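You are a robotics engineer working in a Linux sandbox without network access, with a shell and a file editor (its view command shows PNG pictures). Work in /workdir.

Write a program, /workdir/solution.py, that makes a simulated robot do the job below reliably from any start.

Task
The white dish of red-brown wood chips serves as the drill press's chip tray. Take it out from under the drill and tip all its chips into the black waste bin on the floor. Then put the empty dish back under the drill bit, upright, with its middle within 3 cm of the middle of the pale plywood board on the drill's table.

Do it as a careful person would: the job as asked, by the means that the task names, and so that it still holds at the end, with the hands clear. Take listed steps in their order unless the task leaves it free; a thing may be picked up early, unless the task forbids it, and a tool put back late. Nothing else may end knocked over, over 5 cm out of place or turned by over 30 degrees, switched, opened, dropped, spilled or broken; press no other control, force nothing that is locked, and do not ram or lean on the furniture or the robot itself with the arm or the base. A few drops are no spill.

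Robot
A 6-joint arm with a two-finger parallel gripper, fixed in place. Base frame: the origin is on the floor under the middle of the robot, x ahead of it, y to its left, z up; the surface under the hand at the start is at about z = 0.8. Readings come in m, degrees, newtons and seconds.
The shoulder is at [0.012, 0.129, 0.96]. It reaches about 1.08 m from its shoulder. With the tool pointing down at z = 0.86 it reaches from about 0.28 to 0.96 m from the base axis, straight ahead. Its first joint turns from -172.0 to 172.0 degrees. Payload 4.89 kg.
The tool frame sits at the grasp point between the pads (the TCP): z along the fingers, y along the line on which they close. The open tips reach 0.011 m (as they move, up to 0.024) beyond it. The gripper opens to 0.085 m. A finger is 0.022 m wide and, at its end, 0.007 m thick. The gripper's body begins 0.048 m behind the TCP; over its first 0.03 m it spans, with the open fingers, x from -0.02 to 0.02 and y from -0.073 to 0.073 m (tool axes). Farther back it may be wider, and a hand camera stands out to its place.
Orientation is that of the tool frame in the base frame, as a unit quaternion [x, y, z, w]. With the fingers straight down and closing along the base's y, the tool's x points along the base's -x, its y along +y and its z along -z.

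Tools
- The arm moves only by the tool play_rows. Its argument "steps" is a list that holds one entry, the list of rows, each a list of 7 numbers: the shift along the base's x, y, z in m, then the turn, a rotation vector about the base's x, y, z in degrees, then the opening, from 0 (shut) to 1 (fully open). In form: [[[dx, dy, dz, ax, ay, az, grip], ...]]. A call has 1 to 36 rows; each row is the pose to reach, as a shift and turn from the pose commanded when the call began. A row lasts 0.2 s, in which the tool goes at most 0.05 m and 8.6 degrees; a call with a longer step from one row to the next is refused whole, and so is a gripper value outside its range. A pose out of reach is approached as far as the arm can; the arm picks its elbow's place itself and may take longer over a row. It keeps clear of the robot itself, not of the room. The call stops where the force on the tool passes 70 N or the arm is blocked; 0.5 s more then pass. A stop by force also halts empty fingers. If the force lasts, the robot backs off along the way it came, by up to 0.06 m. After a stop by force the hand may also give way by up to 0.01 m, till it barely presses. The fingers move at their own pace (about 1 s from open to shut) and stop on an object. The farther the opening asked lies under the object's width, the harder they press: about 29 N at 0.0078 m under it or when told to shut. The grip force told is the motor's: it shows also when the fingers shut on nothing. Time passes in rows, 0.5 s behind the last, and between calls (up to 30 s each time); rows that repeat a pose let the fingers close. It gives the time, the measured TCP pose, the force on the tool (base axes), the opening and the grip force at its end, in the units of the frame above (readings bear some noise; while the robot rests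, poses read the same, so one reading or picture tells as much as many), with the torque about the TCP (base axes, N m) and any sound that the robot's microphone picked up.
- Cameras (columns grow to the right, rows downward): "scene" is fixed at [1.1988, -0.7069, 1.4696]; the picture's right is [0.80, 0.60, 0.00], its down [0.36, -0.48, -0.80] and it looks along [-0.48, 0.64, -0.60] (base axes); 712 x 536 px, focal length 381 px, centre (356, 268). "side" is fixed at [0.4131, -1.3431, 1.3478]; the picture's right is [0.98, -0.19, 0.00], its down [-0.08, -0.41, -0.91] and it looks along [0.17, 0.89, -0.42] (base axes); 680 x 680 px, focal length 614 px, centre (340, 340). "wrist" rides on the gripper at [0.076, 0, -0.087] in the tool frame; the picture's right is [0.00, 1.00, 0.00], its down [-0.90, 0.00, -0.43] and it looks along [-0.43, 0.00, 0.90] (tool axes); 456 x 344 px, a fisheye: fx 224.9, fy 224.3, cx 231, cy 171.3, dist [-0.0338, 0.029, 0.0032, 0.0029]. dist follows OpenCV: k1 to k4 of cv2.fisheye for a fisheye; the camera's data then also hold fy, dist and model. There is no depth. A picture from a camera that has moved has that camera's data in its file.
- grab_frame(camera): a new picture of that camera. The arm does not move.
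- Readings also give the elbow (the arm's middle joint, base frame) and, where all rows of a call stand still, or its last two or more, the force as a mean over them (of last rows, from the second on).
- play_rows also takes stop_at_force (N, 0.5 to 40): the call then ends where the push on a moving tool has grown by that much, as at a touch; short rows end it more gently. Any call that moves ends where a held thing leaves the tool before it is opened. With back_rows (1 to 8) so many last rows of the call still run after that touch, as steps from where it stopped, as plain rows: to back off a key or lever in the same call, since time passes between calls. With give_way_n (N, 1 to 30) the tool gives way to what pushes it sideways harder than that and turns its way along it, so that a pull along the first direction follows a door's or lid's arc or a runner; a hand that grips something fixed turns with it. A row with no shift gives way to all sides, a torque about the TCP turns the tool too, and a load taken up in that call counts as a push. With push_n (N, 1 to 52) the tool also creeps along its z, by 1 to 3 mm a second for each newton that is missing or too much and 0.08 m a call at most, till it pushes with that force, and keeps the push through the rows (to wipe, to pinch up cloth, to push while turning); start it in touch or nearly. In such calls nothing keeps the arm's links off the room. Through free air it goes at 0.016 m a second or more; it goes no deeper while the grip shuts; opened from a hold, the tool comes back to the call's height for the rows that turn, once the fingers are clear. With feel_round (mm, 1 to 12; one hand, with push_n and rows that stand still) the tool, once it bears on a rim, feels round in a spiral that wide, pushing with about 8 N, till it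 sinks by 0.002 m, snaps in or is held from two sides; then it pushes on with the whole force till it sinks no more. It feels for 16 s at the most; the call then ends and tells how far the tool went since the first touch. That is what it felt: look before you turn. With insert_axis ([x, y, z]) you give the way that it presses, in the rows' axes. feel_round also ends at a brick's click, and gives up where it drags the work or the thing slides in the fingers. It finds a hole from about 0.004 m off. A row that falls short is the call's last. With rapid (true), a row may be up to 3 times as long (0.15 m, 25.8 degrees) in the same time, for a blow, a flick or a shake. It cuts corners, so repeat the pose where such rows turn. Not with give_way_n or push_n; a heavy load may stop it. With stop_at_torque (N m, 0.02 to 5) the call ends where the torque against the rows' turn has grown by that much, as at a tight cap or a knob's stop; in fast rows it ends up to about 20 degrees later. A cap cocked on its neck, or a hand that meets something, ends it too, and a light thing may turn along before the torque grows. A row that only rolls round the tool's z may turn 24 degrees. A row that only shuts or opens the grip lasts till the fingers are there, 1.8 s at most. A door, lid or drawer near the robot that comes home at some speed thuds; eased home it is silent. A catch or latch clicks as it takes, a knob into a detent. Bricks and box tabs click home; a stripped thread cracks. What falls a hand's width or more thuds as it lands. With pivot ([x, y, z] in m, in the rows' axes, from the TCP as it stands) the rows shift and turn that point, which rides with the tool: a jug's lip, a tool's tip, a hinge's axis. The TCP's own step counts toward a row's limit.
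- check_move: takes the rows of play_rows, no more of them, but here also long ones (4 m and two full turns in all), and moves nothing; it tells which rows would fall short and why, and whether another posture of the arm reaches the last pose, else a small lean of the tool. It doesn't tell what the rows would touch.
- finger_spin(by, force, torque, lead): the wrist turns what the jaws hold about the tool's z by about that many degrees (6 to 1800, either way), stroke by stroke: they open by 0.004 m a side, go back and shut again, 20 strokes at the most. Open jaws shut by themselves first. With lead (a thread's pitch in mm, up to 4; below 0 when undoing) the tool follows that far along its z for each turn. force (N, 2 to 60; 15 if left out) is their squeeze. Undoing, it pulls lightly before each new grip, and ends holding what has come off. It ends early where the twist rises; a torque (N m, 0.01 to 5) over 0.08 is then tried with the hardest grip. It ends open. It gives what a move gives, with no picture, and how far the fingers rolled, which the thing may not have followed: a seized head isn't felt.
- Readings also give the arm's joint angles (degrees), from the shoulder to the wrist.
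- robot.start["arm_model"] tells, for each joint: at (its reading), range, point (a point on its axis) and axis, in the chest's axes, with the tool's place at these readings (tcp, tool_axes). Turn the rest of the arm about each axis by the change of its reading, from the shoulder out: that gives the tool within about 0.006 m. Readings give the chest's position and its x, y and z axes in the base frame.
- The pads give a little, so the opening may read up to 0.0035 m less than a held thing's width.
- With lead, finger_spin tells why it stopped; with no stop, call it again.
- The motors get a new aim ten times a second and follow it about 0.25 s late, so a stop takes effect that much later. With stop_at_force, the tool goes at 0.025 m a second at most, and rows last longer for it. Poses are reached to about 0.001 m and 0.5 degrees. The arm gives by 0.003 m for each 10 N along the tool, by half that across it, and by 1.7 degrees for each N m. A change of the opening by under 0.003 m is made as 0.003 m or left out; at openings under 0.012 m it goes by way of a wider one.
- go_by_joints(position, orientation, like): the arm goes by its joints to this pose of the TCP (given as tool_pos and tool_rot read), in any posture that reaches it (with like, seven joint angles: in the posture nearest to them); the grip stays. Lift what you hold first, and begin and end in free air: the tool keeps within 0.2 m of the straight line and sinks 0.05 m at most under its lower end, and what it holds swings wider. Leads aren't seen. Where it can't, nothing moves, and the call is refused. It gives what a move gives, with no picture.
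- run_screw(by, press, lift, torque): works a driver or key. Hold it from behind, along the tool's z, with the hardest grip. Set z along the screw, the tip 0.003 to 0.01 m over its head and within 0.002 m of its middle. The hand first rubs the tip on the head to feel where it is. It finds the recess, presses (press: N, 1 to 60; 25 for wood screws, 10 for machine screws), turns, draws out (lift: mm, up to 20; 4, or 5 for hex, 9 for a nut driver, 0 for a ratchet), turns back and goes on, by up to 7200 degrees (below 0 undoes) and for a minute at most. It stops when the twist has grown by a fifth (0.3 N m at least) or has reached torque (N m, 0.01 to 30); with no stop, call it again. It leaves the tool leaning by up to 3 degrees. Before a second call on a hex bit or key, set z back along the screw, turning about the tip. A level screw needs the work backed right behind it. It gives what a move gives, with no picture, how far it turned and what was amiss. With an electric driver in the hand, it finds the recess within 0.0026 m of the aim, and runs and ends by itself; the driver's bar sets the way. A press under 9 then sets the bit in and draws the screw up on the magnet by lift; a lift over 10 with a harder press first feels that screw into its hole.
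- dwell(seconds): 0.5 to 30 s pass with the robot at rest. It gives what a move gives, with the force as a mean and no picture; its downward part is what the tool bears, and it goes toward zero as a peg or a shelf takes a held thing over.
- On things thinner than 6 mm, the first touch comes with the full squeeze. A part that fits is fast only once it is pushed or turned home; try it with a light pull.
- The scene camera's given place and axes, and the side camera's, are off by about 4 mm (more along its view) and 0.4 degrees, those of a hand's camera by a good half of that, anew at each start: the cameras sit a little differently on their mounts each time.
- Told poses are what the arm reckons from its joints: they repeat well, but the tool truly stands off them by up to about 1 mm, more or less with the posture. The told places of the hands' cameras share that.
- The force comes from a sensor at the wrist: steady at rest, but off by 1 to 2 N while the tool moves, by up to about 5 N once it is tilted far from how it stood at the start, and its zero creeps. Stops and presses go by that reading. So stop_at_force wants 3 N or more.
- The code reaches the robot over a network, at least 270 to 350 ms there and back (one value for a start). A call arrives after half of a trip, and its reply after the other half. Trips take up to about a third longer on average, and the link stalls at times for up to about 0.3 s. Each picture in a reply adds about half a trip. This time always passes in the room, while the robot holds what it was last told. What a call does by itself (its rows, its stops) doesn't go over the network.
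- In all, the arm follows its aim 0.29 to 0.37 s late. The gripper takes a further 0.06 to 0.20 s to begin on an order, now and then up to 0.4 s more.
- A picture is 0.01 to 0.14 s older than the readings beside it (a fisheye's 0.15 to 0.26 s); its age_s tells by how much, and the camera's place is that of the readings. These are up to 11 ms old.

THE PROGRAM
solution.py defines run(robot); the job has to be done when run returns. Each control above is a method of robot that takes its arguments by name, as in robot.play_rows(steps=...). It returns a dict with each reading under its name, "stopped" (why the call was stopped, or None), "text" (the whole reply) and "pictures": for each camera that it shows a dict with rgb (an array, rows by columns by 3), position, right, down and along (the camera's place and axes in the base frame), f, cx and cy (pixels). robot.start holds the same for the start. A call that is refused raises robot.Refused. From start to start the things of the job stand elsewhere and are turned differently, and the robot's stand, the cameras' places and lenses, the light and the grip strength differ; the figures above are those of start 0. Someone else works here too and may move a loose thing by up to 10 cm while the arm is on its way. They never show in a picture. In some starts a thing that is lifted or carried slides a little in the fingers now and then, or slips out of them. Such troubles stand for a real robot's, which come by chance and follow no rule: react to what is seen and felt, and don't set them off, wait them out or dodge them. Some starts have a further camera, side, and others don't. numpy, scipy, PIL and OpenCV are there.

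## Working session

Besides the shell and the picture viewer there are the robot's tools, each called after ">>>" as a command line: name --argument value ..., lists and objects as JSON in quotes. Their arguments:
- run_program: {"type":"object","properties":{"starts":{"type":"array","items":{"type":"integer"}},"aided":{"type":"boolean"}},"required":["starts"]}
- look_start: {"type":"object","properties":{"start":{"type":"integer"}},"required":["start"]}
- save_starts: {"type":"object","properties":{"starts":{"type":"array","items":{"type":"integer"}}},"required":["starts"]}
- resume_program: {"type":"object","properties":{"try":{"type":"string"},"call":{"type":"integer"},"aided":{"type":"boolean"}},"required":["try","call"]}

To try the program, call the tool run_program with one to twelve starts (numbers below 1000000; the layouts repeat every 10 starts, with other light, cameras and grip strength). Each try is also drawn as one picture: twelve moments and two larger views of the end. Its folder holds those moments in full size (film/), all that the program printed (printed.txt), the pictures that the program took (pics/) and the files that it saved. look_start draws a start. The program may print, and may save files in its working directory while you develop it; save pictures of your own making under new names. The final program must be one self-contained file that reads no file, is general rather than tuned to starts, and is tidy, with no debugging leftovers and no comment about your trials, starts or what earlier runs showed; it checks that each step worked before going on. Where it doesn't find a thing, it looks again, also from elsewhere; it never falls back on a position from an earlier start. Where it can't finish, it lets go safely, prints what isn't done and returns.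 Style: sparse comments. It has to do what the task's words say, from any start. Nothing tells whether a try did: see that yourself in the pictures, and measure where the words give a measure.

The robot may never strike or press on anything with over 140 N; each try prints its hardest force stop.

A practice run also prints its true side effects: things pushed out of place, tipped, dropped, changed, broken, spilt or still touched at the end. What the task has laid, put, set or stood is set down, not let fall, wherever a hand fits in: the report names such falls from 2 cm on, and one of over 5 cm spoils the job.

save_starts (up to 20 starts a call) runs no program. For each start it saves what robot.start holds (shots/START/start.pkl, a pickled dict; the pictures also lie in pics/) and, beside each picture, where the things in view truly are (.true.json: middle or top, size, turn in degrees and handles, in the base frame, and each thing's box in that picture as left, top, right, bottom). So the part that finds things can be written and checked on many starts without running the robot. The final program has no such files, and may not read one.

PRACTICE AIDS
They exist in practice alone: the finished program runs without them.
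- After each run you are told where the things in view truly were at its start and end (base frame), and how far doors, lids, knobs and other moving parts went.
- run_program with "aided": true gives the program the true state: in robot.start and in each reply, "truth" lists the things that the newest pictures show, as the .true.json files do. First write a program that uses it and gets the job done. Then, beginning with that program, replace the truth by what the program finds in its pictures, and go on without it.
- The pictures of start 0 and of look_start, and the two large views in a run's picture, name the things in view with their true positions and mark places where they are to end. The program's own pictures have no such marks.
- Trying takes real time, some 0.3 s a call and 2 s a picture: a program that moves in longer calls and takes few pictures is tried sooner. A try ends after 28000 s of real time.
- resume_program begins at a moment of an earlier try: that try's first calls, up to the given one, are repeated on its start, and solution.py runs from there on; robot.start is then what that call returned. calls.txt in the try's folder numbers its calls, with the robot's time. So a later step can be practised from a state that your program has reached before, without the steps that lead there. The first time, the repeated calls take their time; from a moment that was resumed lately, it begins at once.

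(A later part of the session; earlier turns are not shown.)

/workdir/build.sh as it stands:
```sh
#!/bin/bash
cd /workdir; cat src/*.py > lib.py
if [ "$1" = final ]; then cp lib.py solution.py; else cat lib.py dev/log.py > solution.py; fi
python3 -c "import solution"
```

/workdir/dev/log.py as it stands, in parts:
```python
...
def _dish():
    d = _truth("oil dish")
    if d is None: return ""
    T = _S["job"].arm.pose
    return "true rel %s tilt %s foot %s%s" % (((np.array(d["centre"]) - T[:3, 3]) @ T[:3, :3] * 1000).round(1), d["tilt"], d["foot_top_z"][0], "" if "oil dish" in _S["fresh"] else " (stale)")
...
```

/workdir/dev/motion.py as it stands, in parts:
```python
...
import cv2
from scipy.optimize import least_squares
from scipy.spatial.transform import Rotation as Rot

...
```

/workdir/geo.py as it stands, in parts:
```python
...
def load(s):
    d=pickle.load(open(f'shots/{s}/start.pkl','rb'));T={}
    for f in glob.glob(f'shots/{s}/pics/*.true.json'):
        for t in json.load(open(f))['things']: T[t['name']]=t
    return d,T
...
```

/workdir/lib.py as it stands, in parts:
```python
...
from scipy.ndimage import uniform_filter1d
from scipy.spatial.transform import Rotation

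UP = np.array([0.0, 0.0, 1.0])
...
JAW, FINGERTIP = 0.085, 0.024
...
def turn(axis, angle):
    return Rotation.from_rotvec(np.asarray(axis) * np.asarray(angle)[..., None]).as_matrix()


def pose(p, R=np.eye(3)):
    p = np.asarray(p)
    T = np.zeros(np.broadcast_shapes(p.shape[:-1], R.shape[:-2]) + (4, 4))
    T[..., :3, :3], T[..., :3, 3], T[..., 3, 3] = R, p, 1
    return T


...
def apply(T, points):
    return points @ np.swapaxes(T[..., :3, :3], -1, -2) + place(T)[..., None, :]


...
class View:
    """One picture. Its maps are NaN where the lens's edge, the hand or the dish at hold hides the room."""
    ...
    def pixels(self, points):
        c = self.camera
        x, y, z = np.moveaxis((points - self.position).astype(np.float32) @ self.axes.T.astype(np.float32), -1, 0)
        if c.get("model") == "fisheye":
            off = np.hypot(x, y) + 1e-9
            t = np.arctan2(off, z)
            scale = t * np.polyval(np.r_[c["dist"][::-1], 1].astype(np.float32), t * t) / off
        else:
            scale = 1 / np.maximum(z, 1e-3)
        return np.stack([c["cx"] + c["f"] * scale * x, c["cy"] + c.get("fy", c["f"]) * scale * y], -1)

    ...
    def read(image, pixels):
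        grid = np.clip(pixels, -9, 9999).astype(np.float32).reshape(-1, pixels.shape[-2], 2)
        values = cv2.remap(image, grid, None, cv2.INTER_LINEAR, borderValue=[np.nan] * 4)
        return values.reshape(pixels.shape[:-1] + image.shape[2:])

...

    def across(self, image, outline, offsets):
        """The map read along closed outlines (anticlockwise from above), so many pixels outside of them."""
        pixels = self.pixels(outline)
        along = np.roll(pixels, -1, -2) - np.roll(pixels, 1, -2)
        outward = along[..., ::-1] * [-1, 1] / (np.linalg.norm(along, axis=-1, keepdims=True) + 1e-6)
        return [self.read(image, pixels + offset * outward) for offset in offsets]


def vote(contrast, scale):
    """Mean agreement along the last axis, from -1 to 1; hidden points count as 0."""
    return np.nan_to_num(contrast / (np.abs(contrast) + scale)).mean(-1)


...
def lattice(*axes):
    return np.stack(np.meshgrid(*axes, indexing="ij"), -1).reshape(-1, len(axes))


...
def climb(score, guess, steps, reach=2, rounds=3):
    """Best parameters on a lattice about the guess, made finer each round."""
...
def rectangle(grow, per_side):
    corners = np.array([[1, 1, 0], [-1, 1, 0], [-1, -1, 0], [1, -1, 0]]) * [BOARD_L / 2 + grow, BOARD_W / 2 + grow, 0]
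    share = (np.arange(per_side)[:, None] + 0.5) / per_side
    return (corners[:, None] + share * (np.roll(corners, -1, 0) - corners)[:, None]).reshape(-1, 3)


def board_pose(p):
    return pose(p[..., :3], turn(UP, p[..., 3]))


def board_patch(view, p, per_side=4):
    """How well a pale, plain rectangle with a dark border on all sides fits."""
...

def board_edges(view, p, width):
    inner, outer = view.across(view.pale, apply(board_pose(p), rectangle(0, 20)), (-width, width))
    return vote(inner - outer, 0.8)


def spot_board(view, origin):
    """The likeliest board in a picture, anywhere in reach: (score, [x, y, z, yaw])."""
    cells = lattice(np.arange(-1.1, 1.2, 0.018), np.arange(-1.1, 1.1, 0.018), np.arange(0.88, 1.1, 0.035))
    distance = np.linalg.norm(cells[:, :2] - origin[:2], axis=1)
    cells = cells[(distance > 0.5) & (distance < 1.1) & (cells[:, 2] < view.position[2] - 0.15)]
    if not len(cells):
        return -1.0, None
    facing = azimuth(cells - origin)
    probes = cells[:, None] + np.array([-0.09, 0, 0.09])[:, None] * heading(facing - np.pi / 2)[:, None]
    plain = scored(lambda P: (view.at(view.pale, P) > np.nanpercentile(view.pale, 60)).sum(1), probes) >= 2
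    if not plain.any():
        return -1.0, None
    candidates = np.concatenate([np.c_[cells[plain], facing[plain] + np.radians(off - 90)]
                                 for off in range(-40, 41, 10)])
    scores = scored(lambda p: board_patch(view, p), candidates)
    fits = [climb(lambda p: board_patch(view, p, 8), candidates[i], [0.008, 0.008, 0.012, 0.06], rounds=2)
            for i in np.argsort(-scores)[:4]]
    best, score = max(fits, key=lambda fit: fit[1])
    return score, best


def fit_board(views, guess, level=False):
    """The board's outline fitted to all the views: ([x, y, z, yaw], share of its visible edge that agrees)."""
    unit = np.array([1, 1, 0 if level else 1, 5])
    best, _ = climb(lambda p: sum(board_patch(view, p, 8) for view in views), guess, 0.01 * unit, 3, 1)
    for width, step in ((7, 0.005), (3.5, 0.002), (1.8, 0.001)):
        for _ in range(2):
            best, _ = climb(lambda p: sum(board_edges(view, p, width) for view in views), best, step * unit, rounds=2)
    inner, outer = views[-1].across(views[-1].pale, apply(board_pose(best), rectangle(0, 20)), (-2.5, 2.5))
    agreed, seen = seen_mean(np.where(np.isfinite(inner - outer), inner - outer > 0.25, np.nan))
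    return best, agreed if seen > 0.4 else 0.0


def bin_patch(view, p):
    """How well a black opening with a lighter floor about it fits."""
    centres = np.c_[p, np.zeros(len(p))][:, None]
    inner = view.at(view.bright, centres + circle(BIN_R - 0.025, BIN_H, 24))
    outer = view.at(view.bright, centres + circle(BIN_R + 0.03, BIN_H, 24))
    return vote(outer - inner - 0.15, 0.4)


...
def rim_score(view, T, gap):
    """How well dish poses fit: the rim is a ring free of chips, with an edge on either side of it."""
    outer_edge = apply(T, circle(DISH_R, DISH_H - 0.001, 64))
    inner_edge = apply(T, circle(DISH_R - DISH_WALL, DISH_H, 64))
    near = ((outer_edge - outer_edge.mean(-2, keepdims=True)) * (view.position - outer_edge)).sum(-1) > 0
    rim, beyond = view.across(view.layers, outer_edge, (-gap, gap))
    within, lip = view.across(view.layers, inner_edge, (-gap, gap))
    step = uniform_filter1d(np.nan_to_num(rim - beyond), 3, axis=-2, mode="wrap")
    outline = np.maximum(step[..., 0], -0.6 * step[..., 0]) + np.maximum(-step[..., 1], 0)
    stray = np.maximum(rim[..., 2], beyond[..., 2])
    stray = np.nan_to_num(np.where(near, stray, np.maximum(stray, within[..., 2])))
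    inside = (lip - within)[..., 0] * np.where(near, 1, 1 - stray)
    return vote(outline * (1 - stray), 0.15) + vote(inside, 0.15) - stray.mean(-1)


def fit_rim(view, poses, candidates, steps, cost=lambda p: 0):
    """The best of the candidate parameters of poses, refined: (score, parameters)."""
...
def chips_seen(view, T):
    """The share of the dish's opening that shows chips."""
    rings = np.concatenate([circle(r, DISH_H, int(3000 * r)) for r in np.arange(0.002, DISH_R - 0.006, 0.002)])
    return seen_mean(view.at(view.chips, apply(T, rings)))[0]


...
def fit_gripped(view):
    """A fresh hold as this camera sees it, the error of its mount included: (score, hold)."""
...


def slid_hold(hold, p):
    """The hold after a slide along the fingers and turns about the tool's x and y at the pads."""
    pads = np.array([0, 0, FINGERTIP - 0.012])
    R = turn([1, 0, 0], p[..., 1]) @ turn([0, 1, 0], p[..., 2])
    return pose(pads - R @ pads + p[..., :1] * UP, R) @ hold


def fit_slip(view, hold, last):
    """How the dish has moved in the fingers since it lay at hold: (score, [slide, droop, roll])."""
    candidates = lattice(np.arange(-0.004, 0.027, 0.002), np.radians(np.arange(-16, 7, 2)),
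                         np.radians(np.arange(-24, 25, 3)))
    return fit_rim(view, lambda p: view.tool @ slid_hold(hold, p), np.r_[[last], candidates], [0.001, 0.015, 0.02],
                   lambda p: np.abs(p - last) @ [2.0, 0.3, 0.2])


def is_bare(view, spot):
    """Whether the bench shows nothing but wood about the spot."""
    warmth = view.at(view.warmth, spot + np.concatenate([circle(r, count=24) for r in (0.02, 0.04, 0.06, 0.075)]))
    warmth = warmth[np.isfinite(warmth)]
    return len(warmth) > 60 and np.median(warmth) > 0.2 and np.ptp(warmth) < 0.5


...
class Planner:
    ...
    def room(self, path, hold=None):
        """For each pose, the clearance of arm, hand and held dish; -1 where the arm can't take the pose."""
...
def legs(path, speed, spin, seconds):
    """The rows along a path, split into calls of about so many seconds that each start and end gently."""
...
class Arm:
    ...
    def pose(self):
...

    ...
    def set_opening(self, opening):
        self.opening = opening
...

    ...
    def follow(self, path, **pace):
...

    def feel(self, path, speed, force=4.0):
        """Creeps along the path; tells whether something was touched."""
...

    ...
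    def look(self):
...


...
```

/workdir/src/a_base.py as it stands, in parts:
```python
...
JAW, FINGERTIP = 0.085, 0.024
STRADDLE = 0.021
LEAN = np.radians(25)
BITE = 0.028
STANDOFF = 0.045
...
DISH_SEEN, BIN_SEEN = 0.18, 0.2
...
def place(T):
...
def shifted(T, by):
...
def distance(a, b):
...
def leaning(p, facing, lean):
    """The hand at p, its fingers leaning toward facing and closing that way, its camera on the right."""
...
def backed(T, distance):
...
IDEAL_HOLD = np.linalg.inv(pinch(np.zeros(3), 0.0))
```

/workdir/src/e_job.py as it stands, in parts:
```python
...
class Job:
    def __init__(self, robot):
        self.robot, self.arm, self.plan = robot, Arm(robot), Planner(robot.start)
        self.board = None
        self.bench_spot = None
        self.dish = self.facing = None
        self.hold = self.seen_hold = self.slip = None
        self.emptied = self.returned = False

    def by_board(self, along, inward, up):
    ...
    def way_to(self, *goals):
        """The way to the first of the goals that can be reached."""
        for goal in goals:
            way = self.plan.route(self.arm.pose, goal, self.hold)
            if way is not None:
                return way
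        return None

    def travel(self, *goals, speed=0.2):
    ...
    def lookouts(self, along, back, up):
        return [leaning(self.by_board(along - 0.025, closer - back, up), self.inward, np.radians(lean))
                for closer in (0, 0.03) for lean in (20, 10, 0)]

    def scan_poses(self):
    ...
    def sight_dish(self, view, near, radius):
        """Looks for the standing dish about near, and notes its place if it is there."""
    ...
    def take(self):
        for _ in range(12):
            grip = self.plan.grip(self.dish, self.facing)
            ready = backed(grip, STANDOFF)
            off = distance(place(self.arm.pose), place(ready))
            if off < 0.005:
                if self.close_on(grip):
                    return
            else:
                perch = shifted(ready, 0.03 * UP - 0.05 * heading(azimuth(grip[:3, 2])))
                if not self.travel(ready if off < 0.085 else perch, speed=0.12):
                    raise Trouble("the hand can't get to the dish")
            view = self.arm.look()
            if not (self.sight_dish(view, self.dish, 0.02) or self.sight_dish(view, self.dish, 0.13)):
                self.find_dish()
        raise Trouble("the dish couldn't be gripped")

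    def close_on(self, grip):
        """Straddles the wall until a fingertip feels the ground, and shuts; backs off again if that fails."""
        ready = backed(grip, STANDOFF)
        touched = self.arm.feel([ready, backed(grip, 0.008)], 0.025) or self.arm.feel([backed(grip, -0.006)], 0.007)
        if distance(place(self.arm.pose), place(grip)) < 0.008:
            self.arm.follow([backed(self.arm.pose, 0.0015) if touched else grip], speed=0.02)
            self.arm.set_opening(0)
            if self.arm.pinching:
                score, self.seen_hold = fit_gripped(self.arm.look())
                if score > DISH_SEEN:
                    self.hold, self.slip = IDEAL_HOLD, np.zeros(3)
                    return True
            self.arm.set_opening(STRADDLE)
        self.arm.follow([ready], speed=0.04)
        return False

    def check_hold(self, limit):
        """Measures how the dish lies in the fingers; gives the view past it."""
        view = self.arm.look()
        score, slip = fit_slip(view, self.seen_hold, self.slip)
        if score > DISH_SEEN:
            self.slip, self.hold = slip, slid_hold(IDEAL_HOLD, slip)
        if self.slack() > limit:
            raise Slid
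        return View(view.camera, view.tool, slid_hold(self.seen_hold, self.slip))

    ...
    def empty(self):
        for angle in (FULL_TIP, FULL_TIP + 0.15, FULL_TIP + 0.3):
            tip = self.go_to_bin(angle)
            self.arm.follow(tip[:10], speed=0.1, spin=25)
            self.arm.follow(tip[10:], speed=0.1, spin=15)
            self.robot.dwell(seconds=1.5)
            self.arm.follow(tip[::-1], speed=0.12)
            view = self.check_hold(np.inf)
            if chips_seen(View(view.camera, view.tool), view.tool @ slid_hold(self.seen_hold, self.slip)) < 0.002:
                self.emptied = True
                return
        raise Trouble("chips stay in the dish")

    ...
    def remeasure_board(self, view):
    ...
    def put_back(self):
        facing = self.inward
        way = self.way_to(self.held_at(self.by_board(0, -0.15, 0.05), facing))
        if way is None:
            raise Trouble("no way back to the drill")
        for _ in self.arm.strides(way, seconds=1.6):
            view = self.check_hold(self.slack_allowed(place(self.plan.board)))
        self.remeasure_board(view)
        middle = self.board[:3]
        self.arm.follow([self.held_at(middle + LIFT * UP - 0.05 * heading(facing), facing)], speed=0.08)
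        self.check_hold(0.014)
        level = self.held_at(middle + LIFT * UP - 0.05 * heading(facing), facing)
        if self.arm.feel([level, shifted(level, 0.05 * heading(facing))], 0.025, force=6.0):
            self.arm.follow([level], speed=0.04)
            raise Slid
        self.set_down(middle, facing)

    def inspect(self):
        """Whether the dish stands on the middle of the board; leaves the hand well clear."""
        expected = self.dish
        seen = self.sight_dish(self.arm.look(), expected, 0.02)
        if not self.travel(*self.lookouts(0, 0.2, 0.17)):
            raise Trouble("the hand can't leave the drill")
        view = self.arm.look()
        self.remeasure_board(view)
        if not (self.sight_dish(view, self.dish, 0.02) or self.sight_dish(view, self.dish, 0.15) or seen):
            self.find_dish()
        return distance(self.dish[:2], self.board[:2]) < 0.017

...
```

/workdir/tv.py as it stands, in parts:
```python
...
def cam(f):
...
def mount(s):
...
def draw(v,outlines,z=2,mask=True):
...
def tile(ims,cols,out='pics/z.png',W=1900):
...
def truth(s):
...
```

View /workdir/pics/z.png

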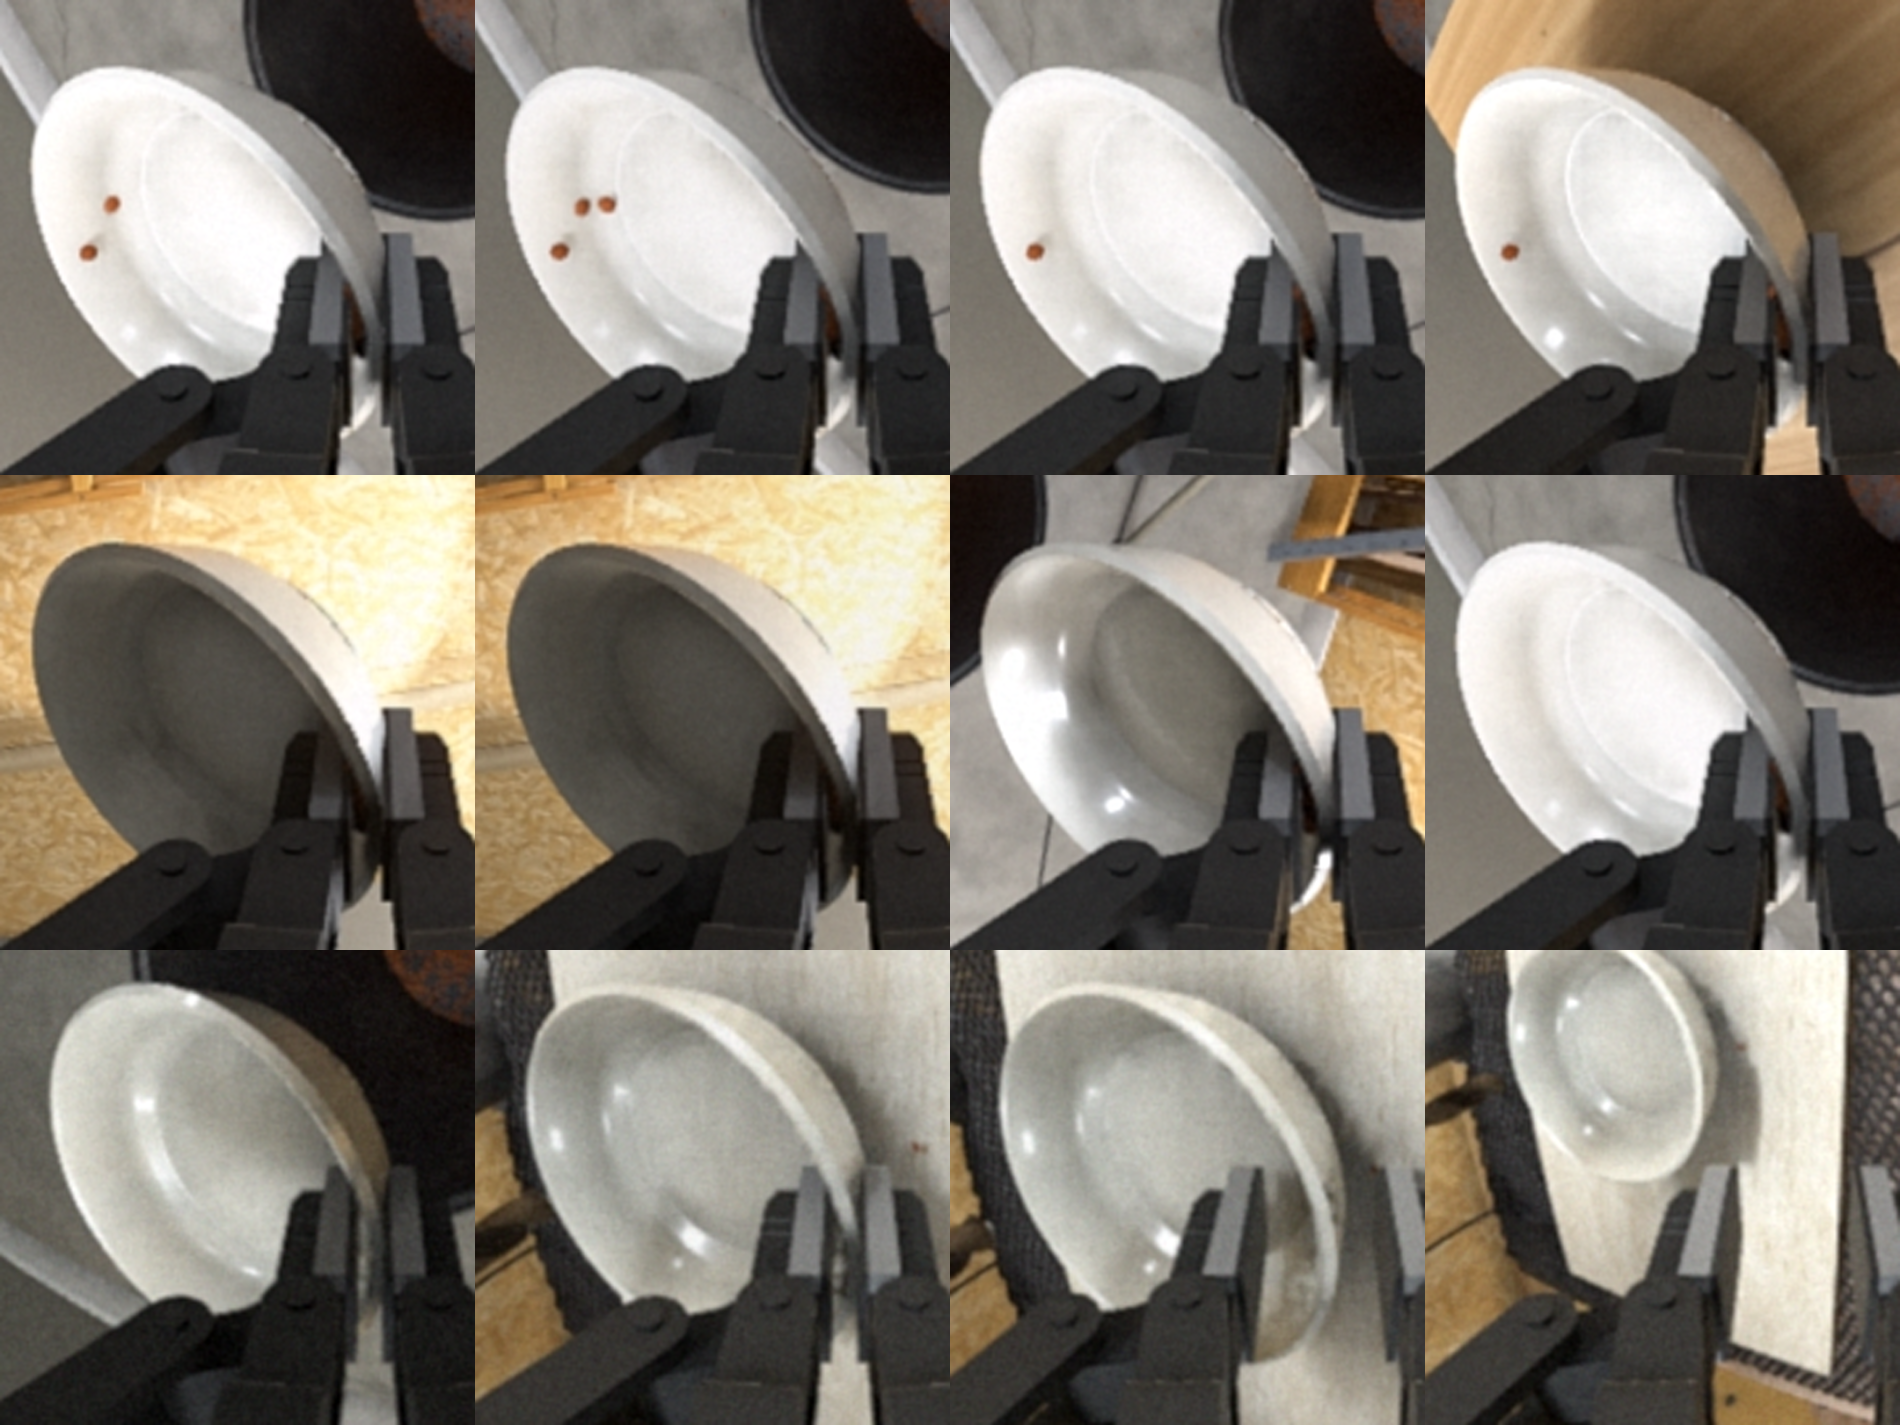

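```bash
cd /workdir && cat >> tv.py <<'EOF'
def runviews(run):
    rec=pickle.load(open(f'runs/{run}/rec.pkl','rb'));fs=[f for f in sorted(glob.glob(f'runs/{run}/pics/*.png')) if '/000_' not in f]
    assert len(rec)==len(fs),(len(rec),len(fs))
    for r,f in zip(rec,fs):
        r['file']=f;r['view']=View(cam(f),r['tool'] if r['camera']=='wrist' else None)
    return rec
EOF
cat > t3.py <<'EOF'
from tv import *
import lib
R=runviews('006_start0')
sets=[(0,[R[0]['view'],R[1]['view']]),(0,[R[0]['view']]),(0,[R[1]['view']])]
for s,fs in [(4,['runs/004_start4/pics/071_wrist.png']),(5,['runs/004_start5/pics/003_wrist.png']),(8,['runs/002_start8/pics/002_wrist.png']),(8,['runs/002_start8/pics/005_wrist.png']),(1,['shots/1/pics/000_wrist.png']),(11,['shots/11/pics/000_wrist.png'])]:
    M=mount(s);vs=[View(cam(f)) for f in fs];sets.append((s,vs))
for s,vs in sets:
    tb,tn,td=truth(s)
    best=None
    for L in np.arange(0.312,0.336,0.002):
        for W in np.arange(0.166,0.182,0.002):
            lib.BOARD_L,lib.BOARD_W=L,W
            p=tb
            for w,st in ((4,0.003),(1.3,0.001)):
                p,sc=climb(lambda p:sum(board_edges(v,p,w) for v in vs),p,[st,st,0,st*4],rounds=2)
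            if best is None or sc>best[0]: best=(sc,L,W,p-tb)
    print(s,*best)
EOF
python3 t3.py
```

```text
0 0.65005636 0.328 0.17800000000000002 [0.0045 0.004  0.     0.    ]
0 0.37307063 0.326 0.17800000000000002 [ 0.006   0.0045  0.     -0.012 ]
0 0.2749293 0.33 0.17800000000000002 [0.0045 0.0035 0.     0.    ]
4 0.44346207 0.328 0.17800000000000002 [ 0.0055  0.0005  0.     -0.012 ]
5 0.37961763 0.33 0.18000000000000002 [0.0055 0.0005 0.     0.012 ]
8 0.45933375 0.324 0.17400000000000002 [ 0.0015 -0.0075  0.     -0.012 ]
8 0.48520488 0.32 0.17200000000000001 [-0.0045 -0.001   0.     -0.006 ]
1 0.3905827 0.328 0.17800000000000002 [ 0.0015  0.003   0.     -0.006 ]
11 0.2884924 0.312 0.17400000000000002 [ 0.0045 -0.0015  0.     -0.002 ]
```

```bash
cd /workdir && python3 - <<'EOF'
b=open('src/b_vision.py').read()
b=b[:b.index('def board_edges')]+b[b.index('def spot_board'):]
old=b[b.index('def fit_board'):b.index('def bin_patch')]
b=b.replace(old,'''def board_edges(view, p, reach):
    """Where the picture darkens most across the board's outline: (pixels, normals); NaN where it doesn't."""
    pixels, outward = view.normals(apply(board_pose(p), rectangle(0, 24)))
    offsets = np.arange(-reach - 1, reach + 1.1, 0.25)
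    profile = np.exp(view.read(view.pale, pixels[:, None] + offsets[:, None] * outward[:, None]))
    drop = profile[:, :-8] - profile[:, 8:]
    best = np.nan_to_num(drop).argmax(1)
    sharp = drop.max(1) > 0.12 * profile[:, 0]
    edges = np.where(sharp[:, None], pixels + offsets[4:-4][best, None] * outward, np.nan)
    return edges, outward, np.isfinite(drop).all(1)


def fit_board(views, guess, level=False):
    """The board's outline fitted to all the views: ([x, y, z, yaw], share of its visible edge that agrees)."""
    free = np.array([1, 1, 0 if level else 1, 5])
    best, _ = climb(lambda p: sum(board_patch(view, p, 8) for view in views), guess, 0.01 * free, 3, 2)
    for reach in (14, 8, 4, 3):
        found = [board_edges(view, best, reach) for view in views]

        def misses(step):
            outline = apply(board_pose(best + step * free), rectangle(0, 24))
            return np.concatenate([((view.pixels(outline) - edges) * outward).sum(1)
                                   for view, (edges, outward, _) in zip(views, found)])

        step = least_squares(lambda step: np.nan_to_num(misses(step)), np.zeros(4), loss="cauchy", f_scale=reach / 5).x
        agrees = np.abs(misses(step)) < 2
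        best = best + step * free
    visible = np.concatenate([seen for _, _, seen in found])
    return best, agrees[visible].mean() if visible.mean() > 0.35 else 0.0


''')
old=b[b.index('    def across('):b.index('def vote')]
b=b.replace(old,'''    def normals(self, outline):
        """The pixels of closed outlines (anticlockwise from above), and their outward directions."""
        pixels = self.pixels(outline)
        along = np.roll(pixels, -1, -2) - np.roll(pixels, 1, -2)
        return pixels, along[..., ::-1] * [-1, 1] / (np.linalg.norm(along, axis=-1, keepdims=True) + 1e-6)

    def across(self, image, outline, gap):
        """The map read so many pixels inside of the outlines and outside of them."""
        pixels, outward = self.normals(outline)
        return self.read(image, pixels - gap * outward), self.read(image, pixels + gap * outward)


''')
b=b.replace("(-2.5, 2.5))","2.5)").replace("(-gap, gap))","gap)")
b=b.replace("np.moveaxis((points - self.position).astype(np.float32) @ self.axes.T.astype(np.float32), -1, 0)","np.moveaxis((points - self.position) @ self.axes.T, -1, 0)").replace("np.r_[c[\"dist\"][::-1], 1].astype(np.float32)","np.r_[c[\"dist\"][::-1], 1]")
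old=b[b.index('def slid_hold'):b.index('def is_bare')]
b=b.replace(old,'''def slid_hold(hold, p):
    """The hold after a slide along the fingers and a droop about the pads."""
    pads = np.array([0, 0, FINGERTIP - 0.012])
    R = turn([1, 0, 0], p[..., 1])
    return pose(pads - R @ pads + p[..., :1] * UP, R) @ hold


def fit_slip(view, hold, last):
    """How the dish has moved in the fingers since it lay at hold: (score, [slide, droop])."""
    candidates = lattice(np.arange(-0.004, 0.03, 0.001), np.radians(np.arange(-20, 7, 1)))
    return fit_rim(view, lambda p: view.tool @ slid_hold(hold, p), candidates, [0.0005, 0.008],
                   lambda p: np.abs(p - last) @ [2.0, 0.3])


''')
open('src/b_vision.py','w').write(b)
a=open('src/a_base.py').read()
a=a.replace("from scipy.spatial","from scipy.optimize import least_squares\nfrom scipy.spatial").replace("0.115\n","0.128\n")
open('src/a_base.py','w').write(a)
EOF
./build.sh; cat > t3.py <<'EOF'
from tv import *
import lib
R=runviews('006_start0')
sets=[(0,[R[0]['view'],R[1]['view']]),(0,[R[0]['view']]),(0,[R[1]['view']])]
for s,fs in [(4,['runs/004_start4/pics/071_wrist.png']),(5,['runs/004_start5/pics/003_wrist.png']),(8,['runs/002_start8/pics/002_wrist.png']),(8,['runs/002_start8/pics/005_wrist.png']),(1,['shots/1/pics/000_wrist.png']),(11,['shots/11/pics/000_wrist.png'])]:
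    M=mount(s);vs=[View(cam(f)) for f in fs];sets.append((s,vs))
for L,W in ((.326,.175),(.324,.174),(.324,.176)):
  lib.BOARD_L,lib.BOARD_W=L,W;print(L,W)
  for s,vs in sets:
    tb,tn,td=truth(s)
    p,ag=fit_board(vs,tb+[.01,-.01,.01,.03]);print(s,(p-tb)*1000,round(ag,2))
tb=truth(0)[0]
p,ag=fit_board(sets[0][1],tb)
tile([draw(v,[(apply(board_pose(p),rectangle(0,24)),(0,255,0)),(apply(board_pose(tb),rectangle(0,24)),(0,0,255))],4)[:950,300:1100] for v in sets[0][1]],2)
EOF
python3 t3.py
```

```text
0.326 0.175
0 [ 1.9384  2.3447  3.035  -9.5535] 0.85
0 [ 2.5909  3.0454  2.783  -8.6486] 0.86
0 [ 1.4544  1.9917  3.3029 -9.1744] 0.79
4 [ 4.3592 -1.0243  0.803  -4.9219] 0.83
5 [ 3.7217 -2.2226  2.1649 -1.2357] 0.85
8 [  4.6771  -4.1907  -4.7198 -10.8189] 0.95
8 [ 0.9583  2.8321 -6.0703 -8.6345] 0.95
1 [ 0.5237  1.8895 -0.3442 -4.8801] 1.0
11 [-2.5208  0.1758 -1.6224 -3.2667] 1.0
0.324 0.174
0 [ 1.1567  1.0441  4.6722 -9.1756] 0.84
0 [ 1.6571  1.287   4.8418 -8.9225] 0.86
0 [ 0.7461  0.8544  4.7463 -9.1644] 0.79
4 [ 3.5122 -2.4765  2.2239 -5.1883] 0.83
5 [ 2.9337 -3.6128  3.4314 -1.1636] 0.85
8 [  2.6849  -6.0142  -2.8063 -10.9833] 0.95
8 [-0.4978  2.0592 -4.7619 -9.1594] 0.95
1 [ 0.5146 -0.432   2.171  -5.3148] 1.0
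11 [-2.3146 -1.5628  0.1914 -3.257 ] 1.0
0.324 0.176
0 [  2.0791   1.8305   3.8391 -10.068 ] 0.85
0 [  2.5209   2.1533   4.1291 -10.3192] 0.87
0 [ 2.2803  1.7576  3.2228 -9.8417] 0.82
4 [ 4.29   -1.7594  1.8222 -5.3763] 0.84
5 [ 3.7266 -2.8391  3.1606 -1.053 ] 0.85
8 [  3.2579  -5.4877  -2.8949 -10.8531] 0.95
8 [ 0.257   2.6415 -5.0011 -8.3059] 0.95
1 [ 0.5834  0.8338  1.2238 -7.287 ] 1.0
11 [-0.7646  2.0869 -3.5031 -4.8082] 1.0
```

View /workdir/pics/z.png

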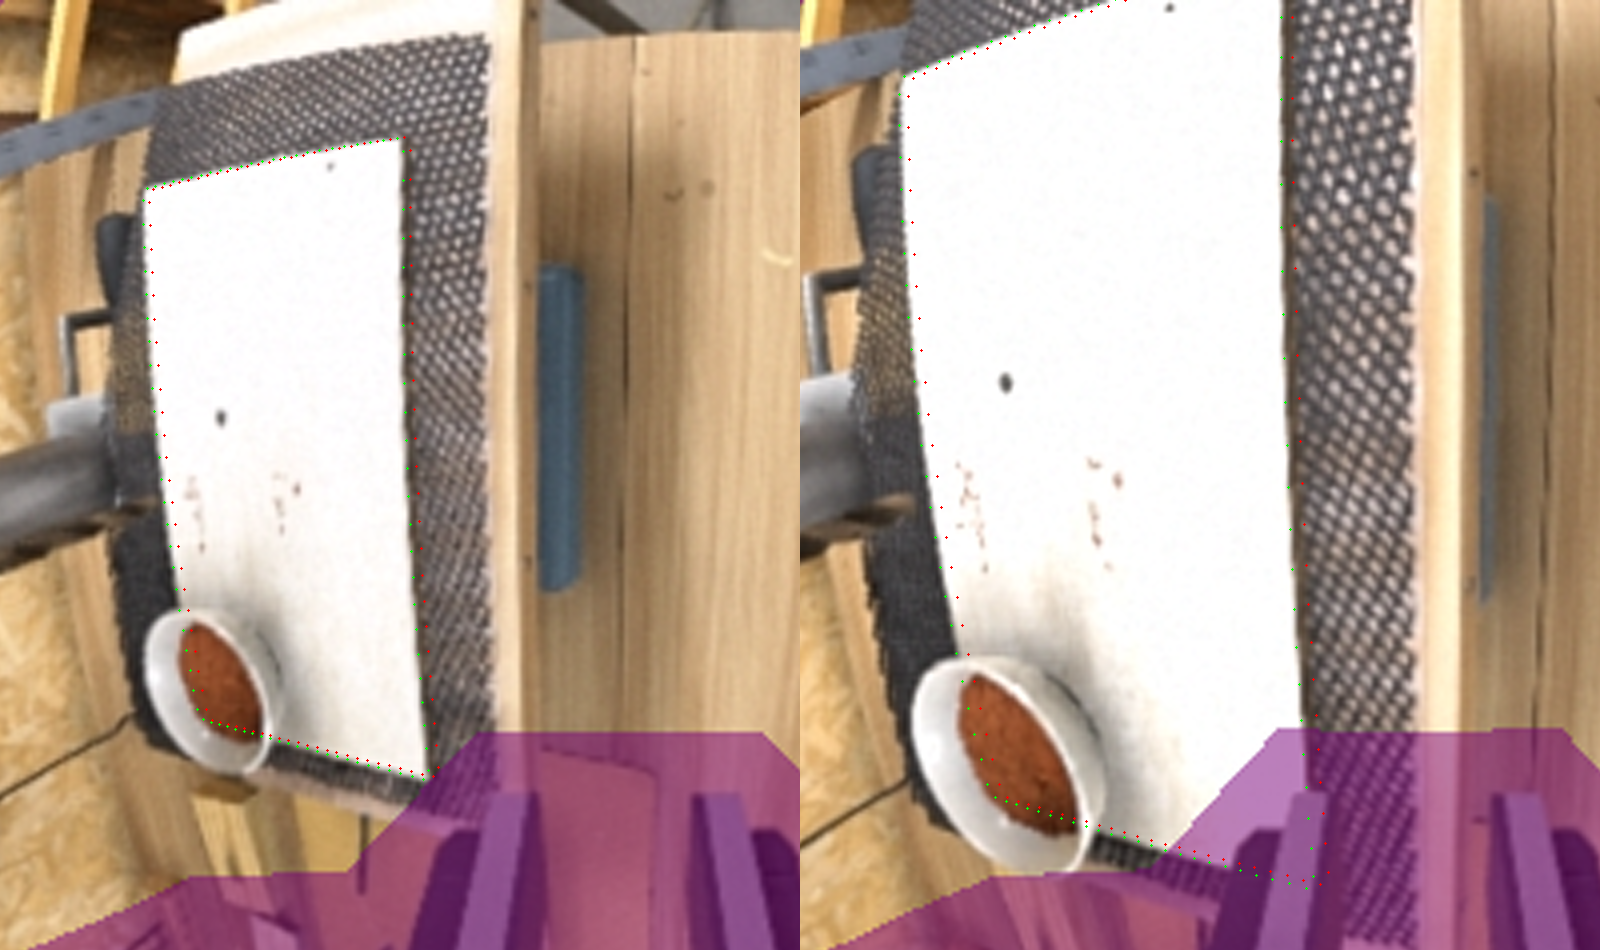

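```bash
cd /workdir && python3 - <<'EOF'
e=open('src/e_job.py').read()
old=e[e.index('    def close_on'):e.index('    def check_hold')]
e=e.replace(old,'''    def close_on(self, grip):
        """Straddles the rim, then runs the inner pad down the wall, so that no chips get caught behind it."""
        ready, at_rim, outward = backed(grip, STANDOFF), backed(grip, BITE - 0.009), grip[:3, 1]
        if not self.arm.feel([ready, at_rim], 0.025):
            self.arm.set_opening(SLIM)
            grip = shifted(grip, 0.004 * outward)
            touched = self.arm.feel([shifted(at_rim, 0.003 * outward), backed(grip, -0.012)], 0.008)
            print("   slid in", touched, (place(self.arm.pose) - place(grip)) @ grip[:3, :3], _dish())
            if distance(place(self.arm.pose), place(grip)) < 0.013:
                self.arm.follow([backed(self.arm.pose, 0.002) if touched else grip], speed=0.02)
                self.arm.set_opening(0)
                if self.arm.pinching:
                    score, self.seen_hold = fit_gripped(self.arm.look())
                    if score > DISH_SEEN:
                        self.hold, self.slip = IDEAL_HOLD, np.zeros(2)
                        return True
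            self.arm.set_opening(STRADDLE)
        self.arm.follow([ready], speed=0.04)
        return False

''')
e=e.replace('''        if way is not None:
            self.arm.follow(way, speed=speed)
        return way is not None
''','''        return way is not None and all(self.arm.step(rows) for rows in legs(way, speed, 30.0, 5.0))
''')
e=e.replace('''        return [leaning(self.by_board(along - 0.025, closer - back, up), self.inward, np.radians(lean))
                for closer in (0, 0.03) for lean in (20, 10, 0)]
''','''        poses = [leaning(self.by_board(along - 0.025, closer - back, up), self.inward, np.radians(lean))
                 for closer in (0, 0.03) for lean in (20, 10, 0)]
        return [T for T in poses if self.plan.room(T[None])[0] > 0.015]
''')
e=e.replace('''            self.robot.dwell(seconds=1.5)
''','''            self.arm.follow([shifted(tip[-1], 0.012 * (k % 2) * UP) for k in range(1, 9)], speed=0.06)
''')
e=e.replace("< 0.002:\n                self.emptied","< 0.01:\n                self.emptied")
e=e.replace('''        seen = self.sight_dish(self.arm.look(), expected, 0.02)
''','''        view = self.arm.look()
        seen = self.sight_dish(view, expected, 0.02)
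        chips_seen(view, pose(self.dish))
''').replace('''        self.remeasure_board(view)
        if not (self.sight''','''        self.remeasure_board(view)
        chips_seen(view, pose(self.dish))
        if not (self.sight''')
open('src/e_job.py','w').write(e)
a=open('src/a_base.py').read()
a=a.replace("STRADDLE = 0.021\n","STRADDLE, SLIM = 0.021, 0.009\n")
open('src/a_base.py','w').write(a)
EOF
./build.sh
```

```text
(no output)
```

>>> run_program --starts '[0,1]' --aided true

```text
start 0: the program ran to its end; ended at 163 s after 76 calls; force stops 0; side effects: none; picture: runs/008_start0/film.png
truly, at the start (base frame, m): oil dish middle [0.564, 0.591, 0.999], turned -45.0 degrees; waste bin middle [0.758, -0.218, 0.175], turned -62.0 degrees; plywood backer board top [0.619, 0.478, 0.982], turned -45.0 degrees; drill press switch middle [0.572, 0.441, 1.332], turned to -25.0 degrees (shut -25.0, open 25.0); quill lock lever middle [0.575, 0.54, 1.28], turned to 70.0 degrees (shut 0.0, open 70.0); drill quill middle [0.636, 0.495, 1.289], slid to 0.0 (shut 0.0, open 0.06); drill chuck middle [0.636, 0.495, 1.181], turned to 0.0 degrees (shut 0.0, open 360.0)
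truly, at the end (base frame, m): oil dish middle [0.619, 0.48, 0.999], turned -43.0 degrees; waste bin middle [0.758, -0.218, 0.175], turned -62.0 degrees; plywood backer board top [0.619, 0.479, 0.982], turned -45.0 degrees; drill chuck middle [0.636, 0.495, 1.181], turned to 0.0 degrees (shut 0.0, open 360.0); drill press switch middle [0.572, 0.441, 1.332], turned to -25.0 degrees (shut -25.0, open 25.0); quill lock lever middle [0.575, 0.54, 1.28], turned to 70.0 degrees (shut 0.0, open 70.0); drill quill middle [0.636, 0.495, 1.289], slid to 0.0 (shut 0.0, open 0.06); plywood board middle [0.62, 0.478, 0.978], turned -45.0 degrees; grip mat middle [0.636, 0.473, 0.972], its own corners [[0.397, 0.525, 0.972], [0.681, 0.241, 0.972], [0.837, 0.38, 0.972], [0.608, 0.735, 0.972]], 100% lying open; drill press table middle [0.637, 0.487, 0.954], slid to 0.0 (shut 0.0, open 0.04); feed handle middle [0.747, 0.455, 1.327], turned to 0.0 degrees (shut 0.0, open 170.0)
truly, parts that move: drill press switch turns from -25 (shut) to 25 (open) degrees: -25 at the start, -25 to -25 on the way, -25 at the end; quill lock lever turns from 0 (shut) to 70 (open) degrees: 70 at the start, 70 to 70 on the way, 70 at the end; drill quill slides from 0 (shut) to 60 (open) mm: 0 at the start, 0 to 0 on the way, 0 at the end; drill chuck turns from 0 (shut) to 360 (open) degrees: 0 at the start, 0 to 0 on the way, 0 at the end; feed handle turns from 0 (shut) to 170 (open) degrees: 0 at the start, 0 to 0 on the way, 0 at the end; drill press table slides from 0 (shut) to 40 (open) mm: 0 at the start, 0 to 0 on the way, 0 at the end; table crank turns from 0 (shut) to 1800 (open) degrees: 0 at the start, 0 to 0.1 on the way, 0.1 at the end; support roller turns from 0 (shut) to 360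 (open) degrees: -0 at the start, -0 to -0 on the way, -0 at the end
 rel [ -0.7 -35.3  29.8] tilt 1 foot 1.035 at [0.48 0.34 1.06]
   [41] fit_board 1.00 [ 0.621   0.4805  0.9847 -0.7916] err [2.  2.5 2.7]
   [43] fit_slip 0.35 slide -0.2 [-0.1] est rel [  0.  -36.3  31.5] w 0.0059 true rel [ -1.1 -36.3  28.5] tilt 1 foot 0.996 at [0.55 0.41 1.03]
set_down [44] t=102 [0.588 0.448 1.025]
   [45] stopped in row 15: the force on the tool changed by as much as was asked; the commanded po [0.8, -1.0, 0.2] 0.0059 []
inspect [47] t=110 [0.574 0.435 1.05 ]
   [48] fit_standing 0.52 [0.619  0.4794 0.9847] err [-1.   0.4]
   [48] chips_seen 0.0023
   [50] fit_board 0.99 [ 0.6203  0.4808  0.9847 -0.7863] err [1.3 2.8 2.7]
   [50] chips_seen 0.0000
   [50] fit_standing 0.47 [0.608  0.4632 0.9847] err [-12.  -15.8]
take [50] t=113 [0.461 0.358 1.155]
   [52] fit_standing 0.69 [0.619  0.4799 0.9847] err [-1.   0.9]
   [54] fit_standing 0.55 [0.6188 0.4792 0.9847] err [-1.2  0.2]
close_on [54] t=119 [0.572 0.435 1.055]
   [57] stopped in row 23: the force on the tool changed by as much as was asked; the commanded po [0.3, -0.2, 1.4] 0.0099 []
   slid in True [-0.0008 -0.0009  0.0057] true rel [  0.4 -37.6  28.2] tilt 0 foot 0.982
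   [60] fit_gripped 0.39 off [-1.5 -1.4 -4.6] w 0.0059 f 27.7 true rel [ -0.3 -35.7  28.4] tilt 0 foot 0.982
lift_out [60] t=133 [0.584 0.446 1.01 ]
   [63] fit_slip 0.37 slide -1.0 [0.] est rel [  0.  -36.3  30.7] w 0.0059 true rel [ -0.6 -35.9  28.5] tilt 0 foot 0.992 at [0.55 0.41 1.02]
   [65] fit_slip 0.29 slide -0.9 [-0.1] est rel [  0.  -36.3  30.9] w 0.0059 true rel [ -0.7 -36.3  29.3] tilt 0 foot 1.031 at [0.5  0.36 1.06]
put_back [65] t=140 [0.5   0.364 1.059]
   [67] fit_slip 0.21 slide -0.6 [-0.1] est rel [  0.  -36.3  31.1] w 0.0059 true rel [ -0.8 -35.7  28.4] tilt 1 foot 1.036 at [0.48 0.34 1.06]
   [67] fit_board 1.00 [ 0.6202  0.4807  0.9847 -0.7935] err [2.2 2.7 2.7]
   [69] fit_slip 0.37 slide 0.0 [-0.6] est rel [  0.  -36.1  32.1] w 0.0059 true rel [ -0.6 -36.3  28.8] tilt 0 foot 0.997 at [0.55 0.41 1.02]
set_down [70] t=151 [0.588 0.448 1.025]
   [71] stopped in row 15: the force on the tool changed by as much as was asked; the commanded po [-1.0, -2.2, 5.1] 0.0059 []
inspect [73] t=159 [0.573 0.434 1.05 ]
   [74] fit_standing 0.53 [0.6185 0.4797 0.9847] err [-0.5 -0.3]
   [74] chips_seen 0.0110
   [76] fit_board 0.97 [ 0.6202  0.481   0.9847 -0.7866] err [1.2 2.  2.7]
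   [76] chips_seen 0.0000
   [76] fit_standing 0.68 [0.619  0.4805 0.9847] err [-0.   0.5]
END t=162 calls 76 returned True

start 1: the program ran to its end; ended at 209 s after 97 calls; force stops 0; side effects: none; picture: runs/008_start1/film.png
truly, at the start (base frame, m): oil dish middle [0.021, 0.698, 0.999], turned 0.0 degrees; waste bin middle [0.836, 0.269, 0.175], turned -111.0 degrees; plywood backer board top [0.05, 0.726, 0.982], turned 0.0 degrees; drill press switch middle [0.043, 0.667, 1.332], turned to -25.0 degrees (shut -25.0, open 25.0); drill quill middle [0.05, 0.75, 1.289], slid to 0.0 (shut 0.0, open 0.06); quill lock lever middle [-0.026, 0.739, 1.28], turned to 70.0 degrees (shut 0.0, open 70.0); drill chuck middle [0.05, 0.75, 1.181], turned to 0.0 degrees (shut 0.0, open 360.0); feed handle middle [0.156, 0.8, 1.327], turned to 0.0 degrees (shut 0.0, open 170.0)
truly, at the end (base frame, m): oil dish middle [0.201, 0.409, 0.817], turned -88.0 degrees; waste bin middle [0.836, 0.269, 0.175], turned -111.0 degrees; plywood backer board top [0.05, 0.725, 0.982], turned 0.0 degrees; drill press switch middle [0.043, 0.667, 1.332], turned to -25.0 degrees (shut -25.0, open 25.0); quill lock lever middle [-0.026, 0.739, 1.28], turned to 70.0 degrees (shut 0.0, open 70.0); drill chuck middle [0.05, 0.75, 1.181], turned to 0.0 degrees (shut 0.0, open 360.0); drill quill middle [0.05, 0.75, 1.289], slid to 0.0 (shut 0.0, open 0.06); plywood board middle [0.052, 0.725, 0.978], turned 0.0 degrees; feed handle middle [0.156, 0.8, 1.327], turned to 0.0 degrees (shut 0.0, open 170.0); grip mat middle [0.065, 0.735, 0.972], its own corners [[-0.14, 0.602, 0.972], [0.261, 0.602, 0.972], [0.273, 0.81, 0.972], [-0.14, 0.9, 0.972]], 100%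 lying open; drill press table middle [0.056, 0.745, 0.954], slid to 0.0 (shut 0.0, open 0.04)
truly, parts that move: drill press switch turns from -25 (shut) to 25 (open) degrees: -25 at the start, -25 to -25 on the way, -25 at the end; drill quill slides from 0 (shut) to 60 (open) mm: 0 at the start, 0 to 0 on the way, 0 at the end; quill lock lever turns from 0 (shut) to 70 (open) degrees: 70 at the start, 70 to 70 on the way, 70 at the end; drill chuck turns from 0 (shut) to 360 (open) degrees: 0 at the start, 0 to 0 on the way, 0 at the end; feed handle turns from 0 (shut) to 170 (open) degrees: 0 at the start, 0 to 0 on the way, 0 at the end; drill press table slides from 0 (shut) to 40 (open) mm: 0 at the start, 0 to 0 on the way, 0 at the end; table crank turns from 0 (shut) to 1800 (open) degrees: 0 at the start, 0 to 0 on the way, 0 at the end; support roller turns from 0 (shut) to 360 (open) degrees: -0 at the start, -0 to -0 on the way, -0 at the end
 0.1 -35.8  29.2] tilt 0 foot 0.8
lift_out [64] t=140 [0.24  0.38  0.828]
   [67] fit_slip 0.35 slide 0.9 [0.3] est rel [  0.  -36.4  32.3] w 0.006 true rel [  0.9 -35.9  29.2] tilt 0 foot 0.849 at [0.24 0.38 0.88]
put_back [67] t=144 [0.239 0.38  0.878]
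   [69] fit_slip 0.35 slide 0.6 [0.] est rel [  0.  -36.3  32.3] w 0.006 true rel [  0.2 -35.6  29.5] tilt 0 foot 0.883 at [0.22 0.4  0.91]
   [71] fit_slip 0.40 slide -1.8 [-0.7] est rel [  0.  -36.1  30.4] w 0.006 true rel [  0.3 -36.3  29.7] tilt 0 foot 0.917 at [0.2  0.43 0.95]
   [73] fit_slip 0.33 slide -1.8 [-0.7] est rel [  0.  -36.1  30.4] w 0.006 true rel [  0.1 -36.1  29.9] tilt 0 foot 0.95 at [0.18 0.45 0.98]
   [75] fit_slip 0.38 slide -1.4 [-0.2] est rel [  0.  -36.3  30.4] w 0.006 true rel [  0.2 -35.8  29.4] tilt 0 foot 0.984 at [0.15 0.47 1.01]
   [77] fit_slip 0.37 slide 4.2 [-0.9] est rel [  0.  -36.   36.5] w 0.0047 true rel [ -0.3 -35.5  34.8] tilt 1 foot 1.01 at [0.13 0.49 1.04]
   !! put_back Slid 
rest [77] t=164 [0.125 0.492 1.045]
   [79] fit_slip 0.38 slide 10.3 [-1.6] est rel [  0.  -35.7  43. ] w 0.0047 true rel [ -0.3 -35.8  41.1] tilt 0 foot 0.816 at [0.15 0.41 0.85]
set_down [79] t=168 [0.153 0.407 0.854]
   [80] stopped in row 15: the force on the tool changed by as much as was asked; the commanded po [1.9, 0.7, 0.3] 0.0047 []
take [82] t=177 [0.136 0.406 0.869]
close_on [82] t=177 [0.136 0.406 0.869]
   [85] stopped in row 18: the force on the tool changed by as much as was asked; the commanded po [1.1, 0.5, 0.4] 0.0099 []
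   slid in True [-0.0002 -0.0009 -0.0004] true rel [  0.3 -38.2  31.6] tilt 0 foot 0.8
   [88] fit_gripped 0.41 off [ 1.7 -1.8  3.8] w 0.0052 f 32.9 true rel [ -0.7 -36.2  33.3] tilt 0 foot 0.8
lift_out [88] t=189 [0.152 0.407 0.832]
   [91] fit_slip 0.37 slide 7.8 [0.1] est rel [  0.  -36.4  39.4] w 0.0047 true rel [ -0.5 -35.4  40. ] tilt 1 foot 0.844 at [0.15 0.41 0.88]
put_back [91] t=193 [0.152 0.407 0.882]
   !! put_back Trouble no way back to the drill
Not done: the dish isn't back on the middle of the board, as no way back to the drill.
give_up [91] t=193 [0.152 0.407 0.882]
rest [91] t=193 [0.152 0.407 0.882]
   [93] fit_slip 0.40 slide 6.9 [-0.1] est rel [  0.  -36.3  38.6] w 0.0047 true rel [ -0.3 -35.5  40.4] tilt 1 foot 0.819 at [0.15 0.41 0.86]
set_down [93] t=195 [0.152 0.407 0.858]
   [94] stopped in row 18: the force on the tool changed by as much as was asked; the commanded po [0.7, 0.9, 0.9] 0.0047 []
END t=209 calls 97 returned False
```

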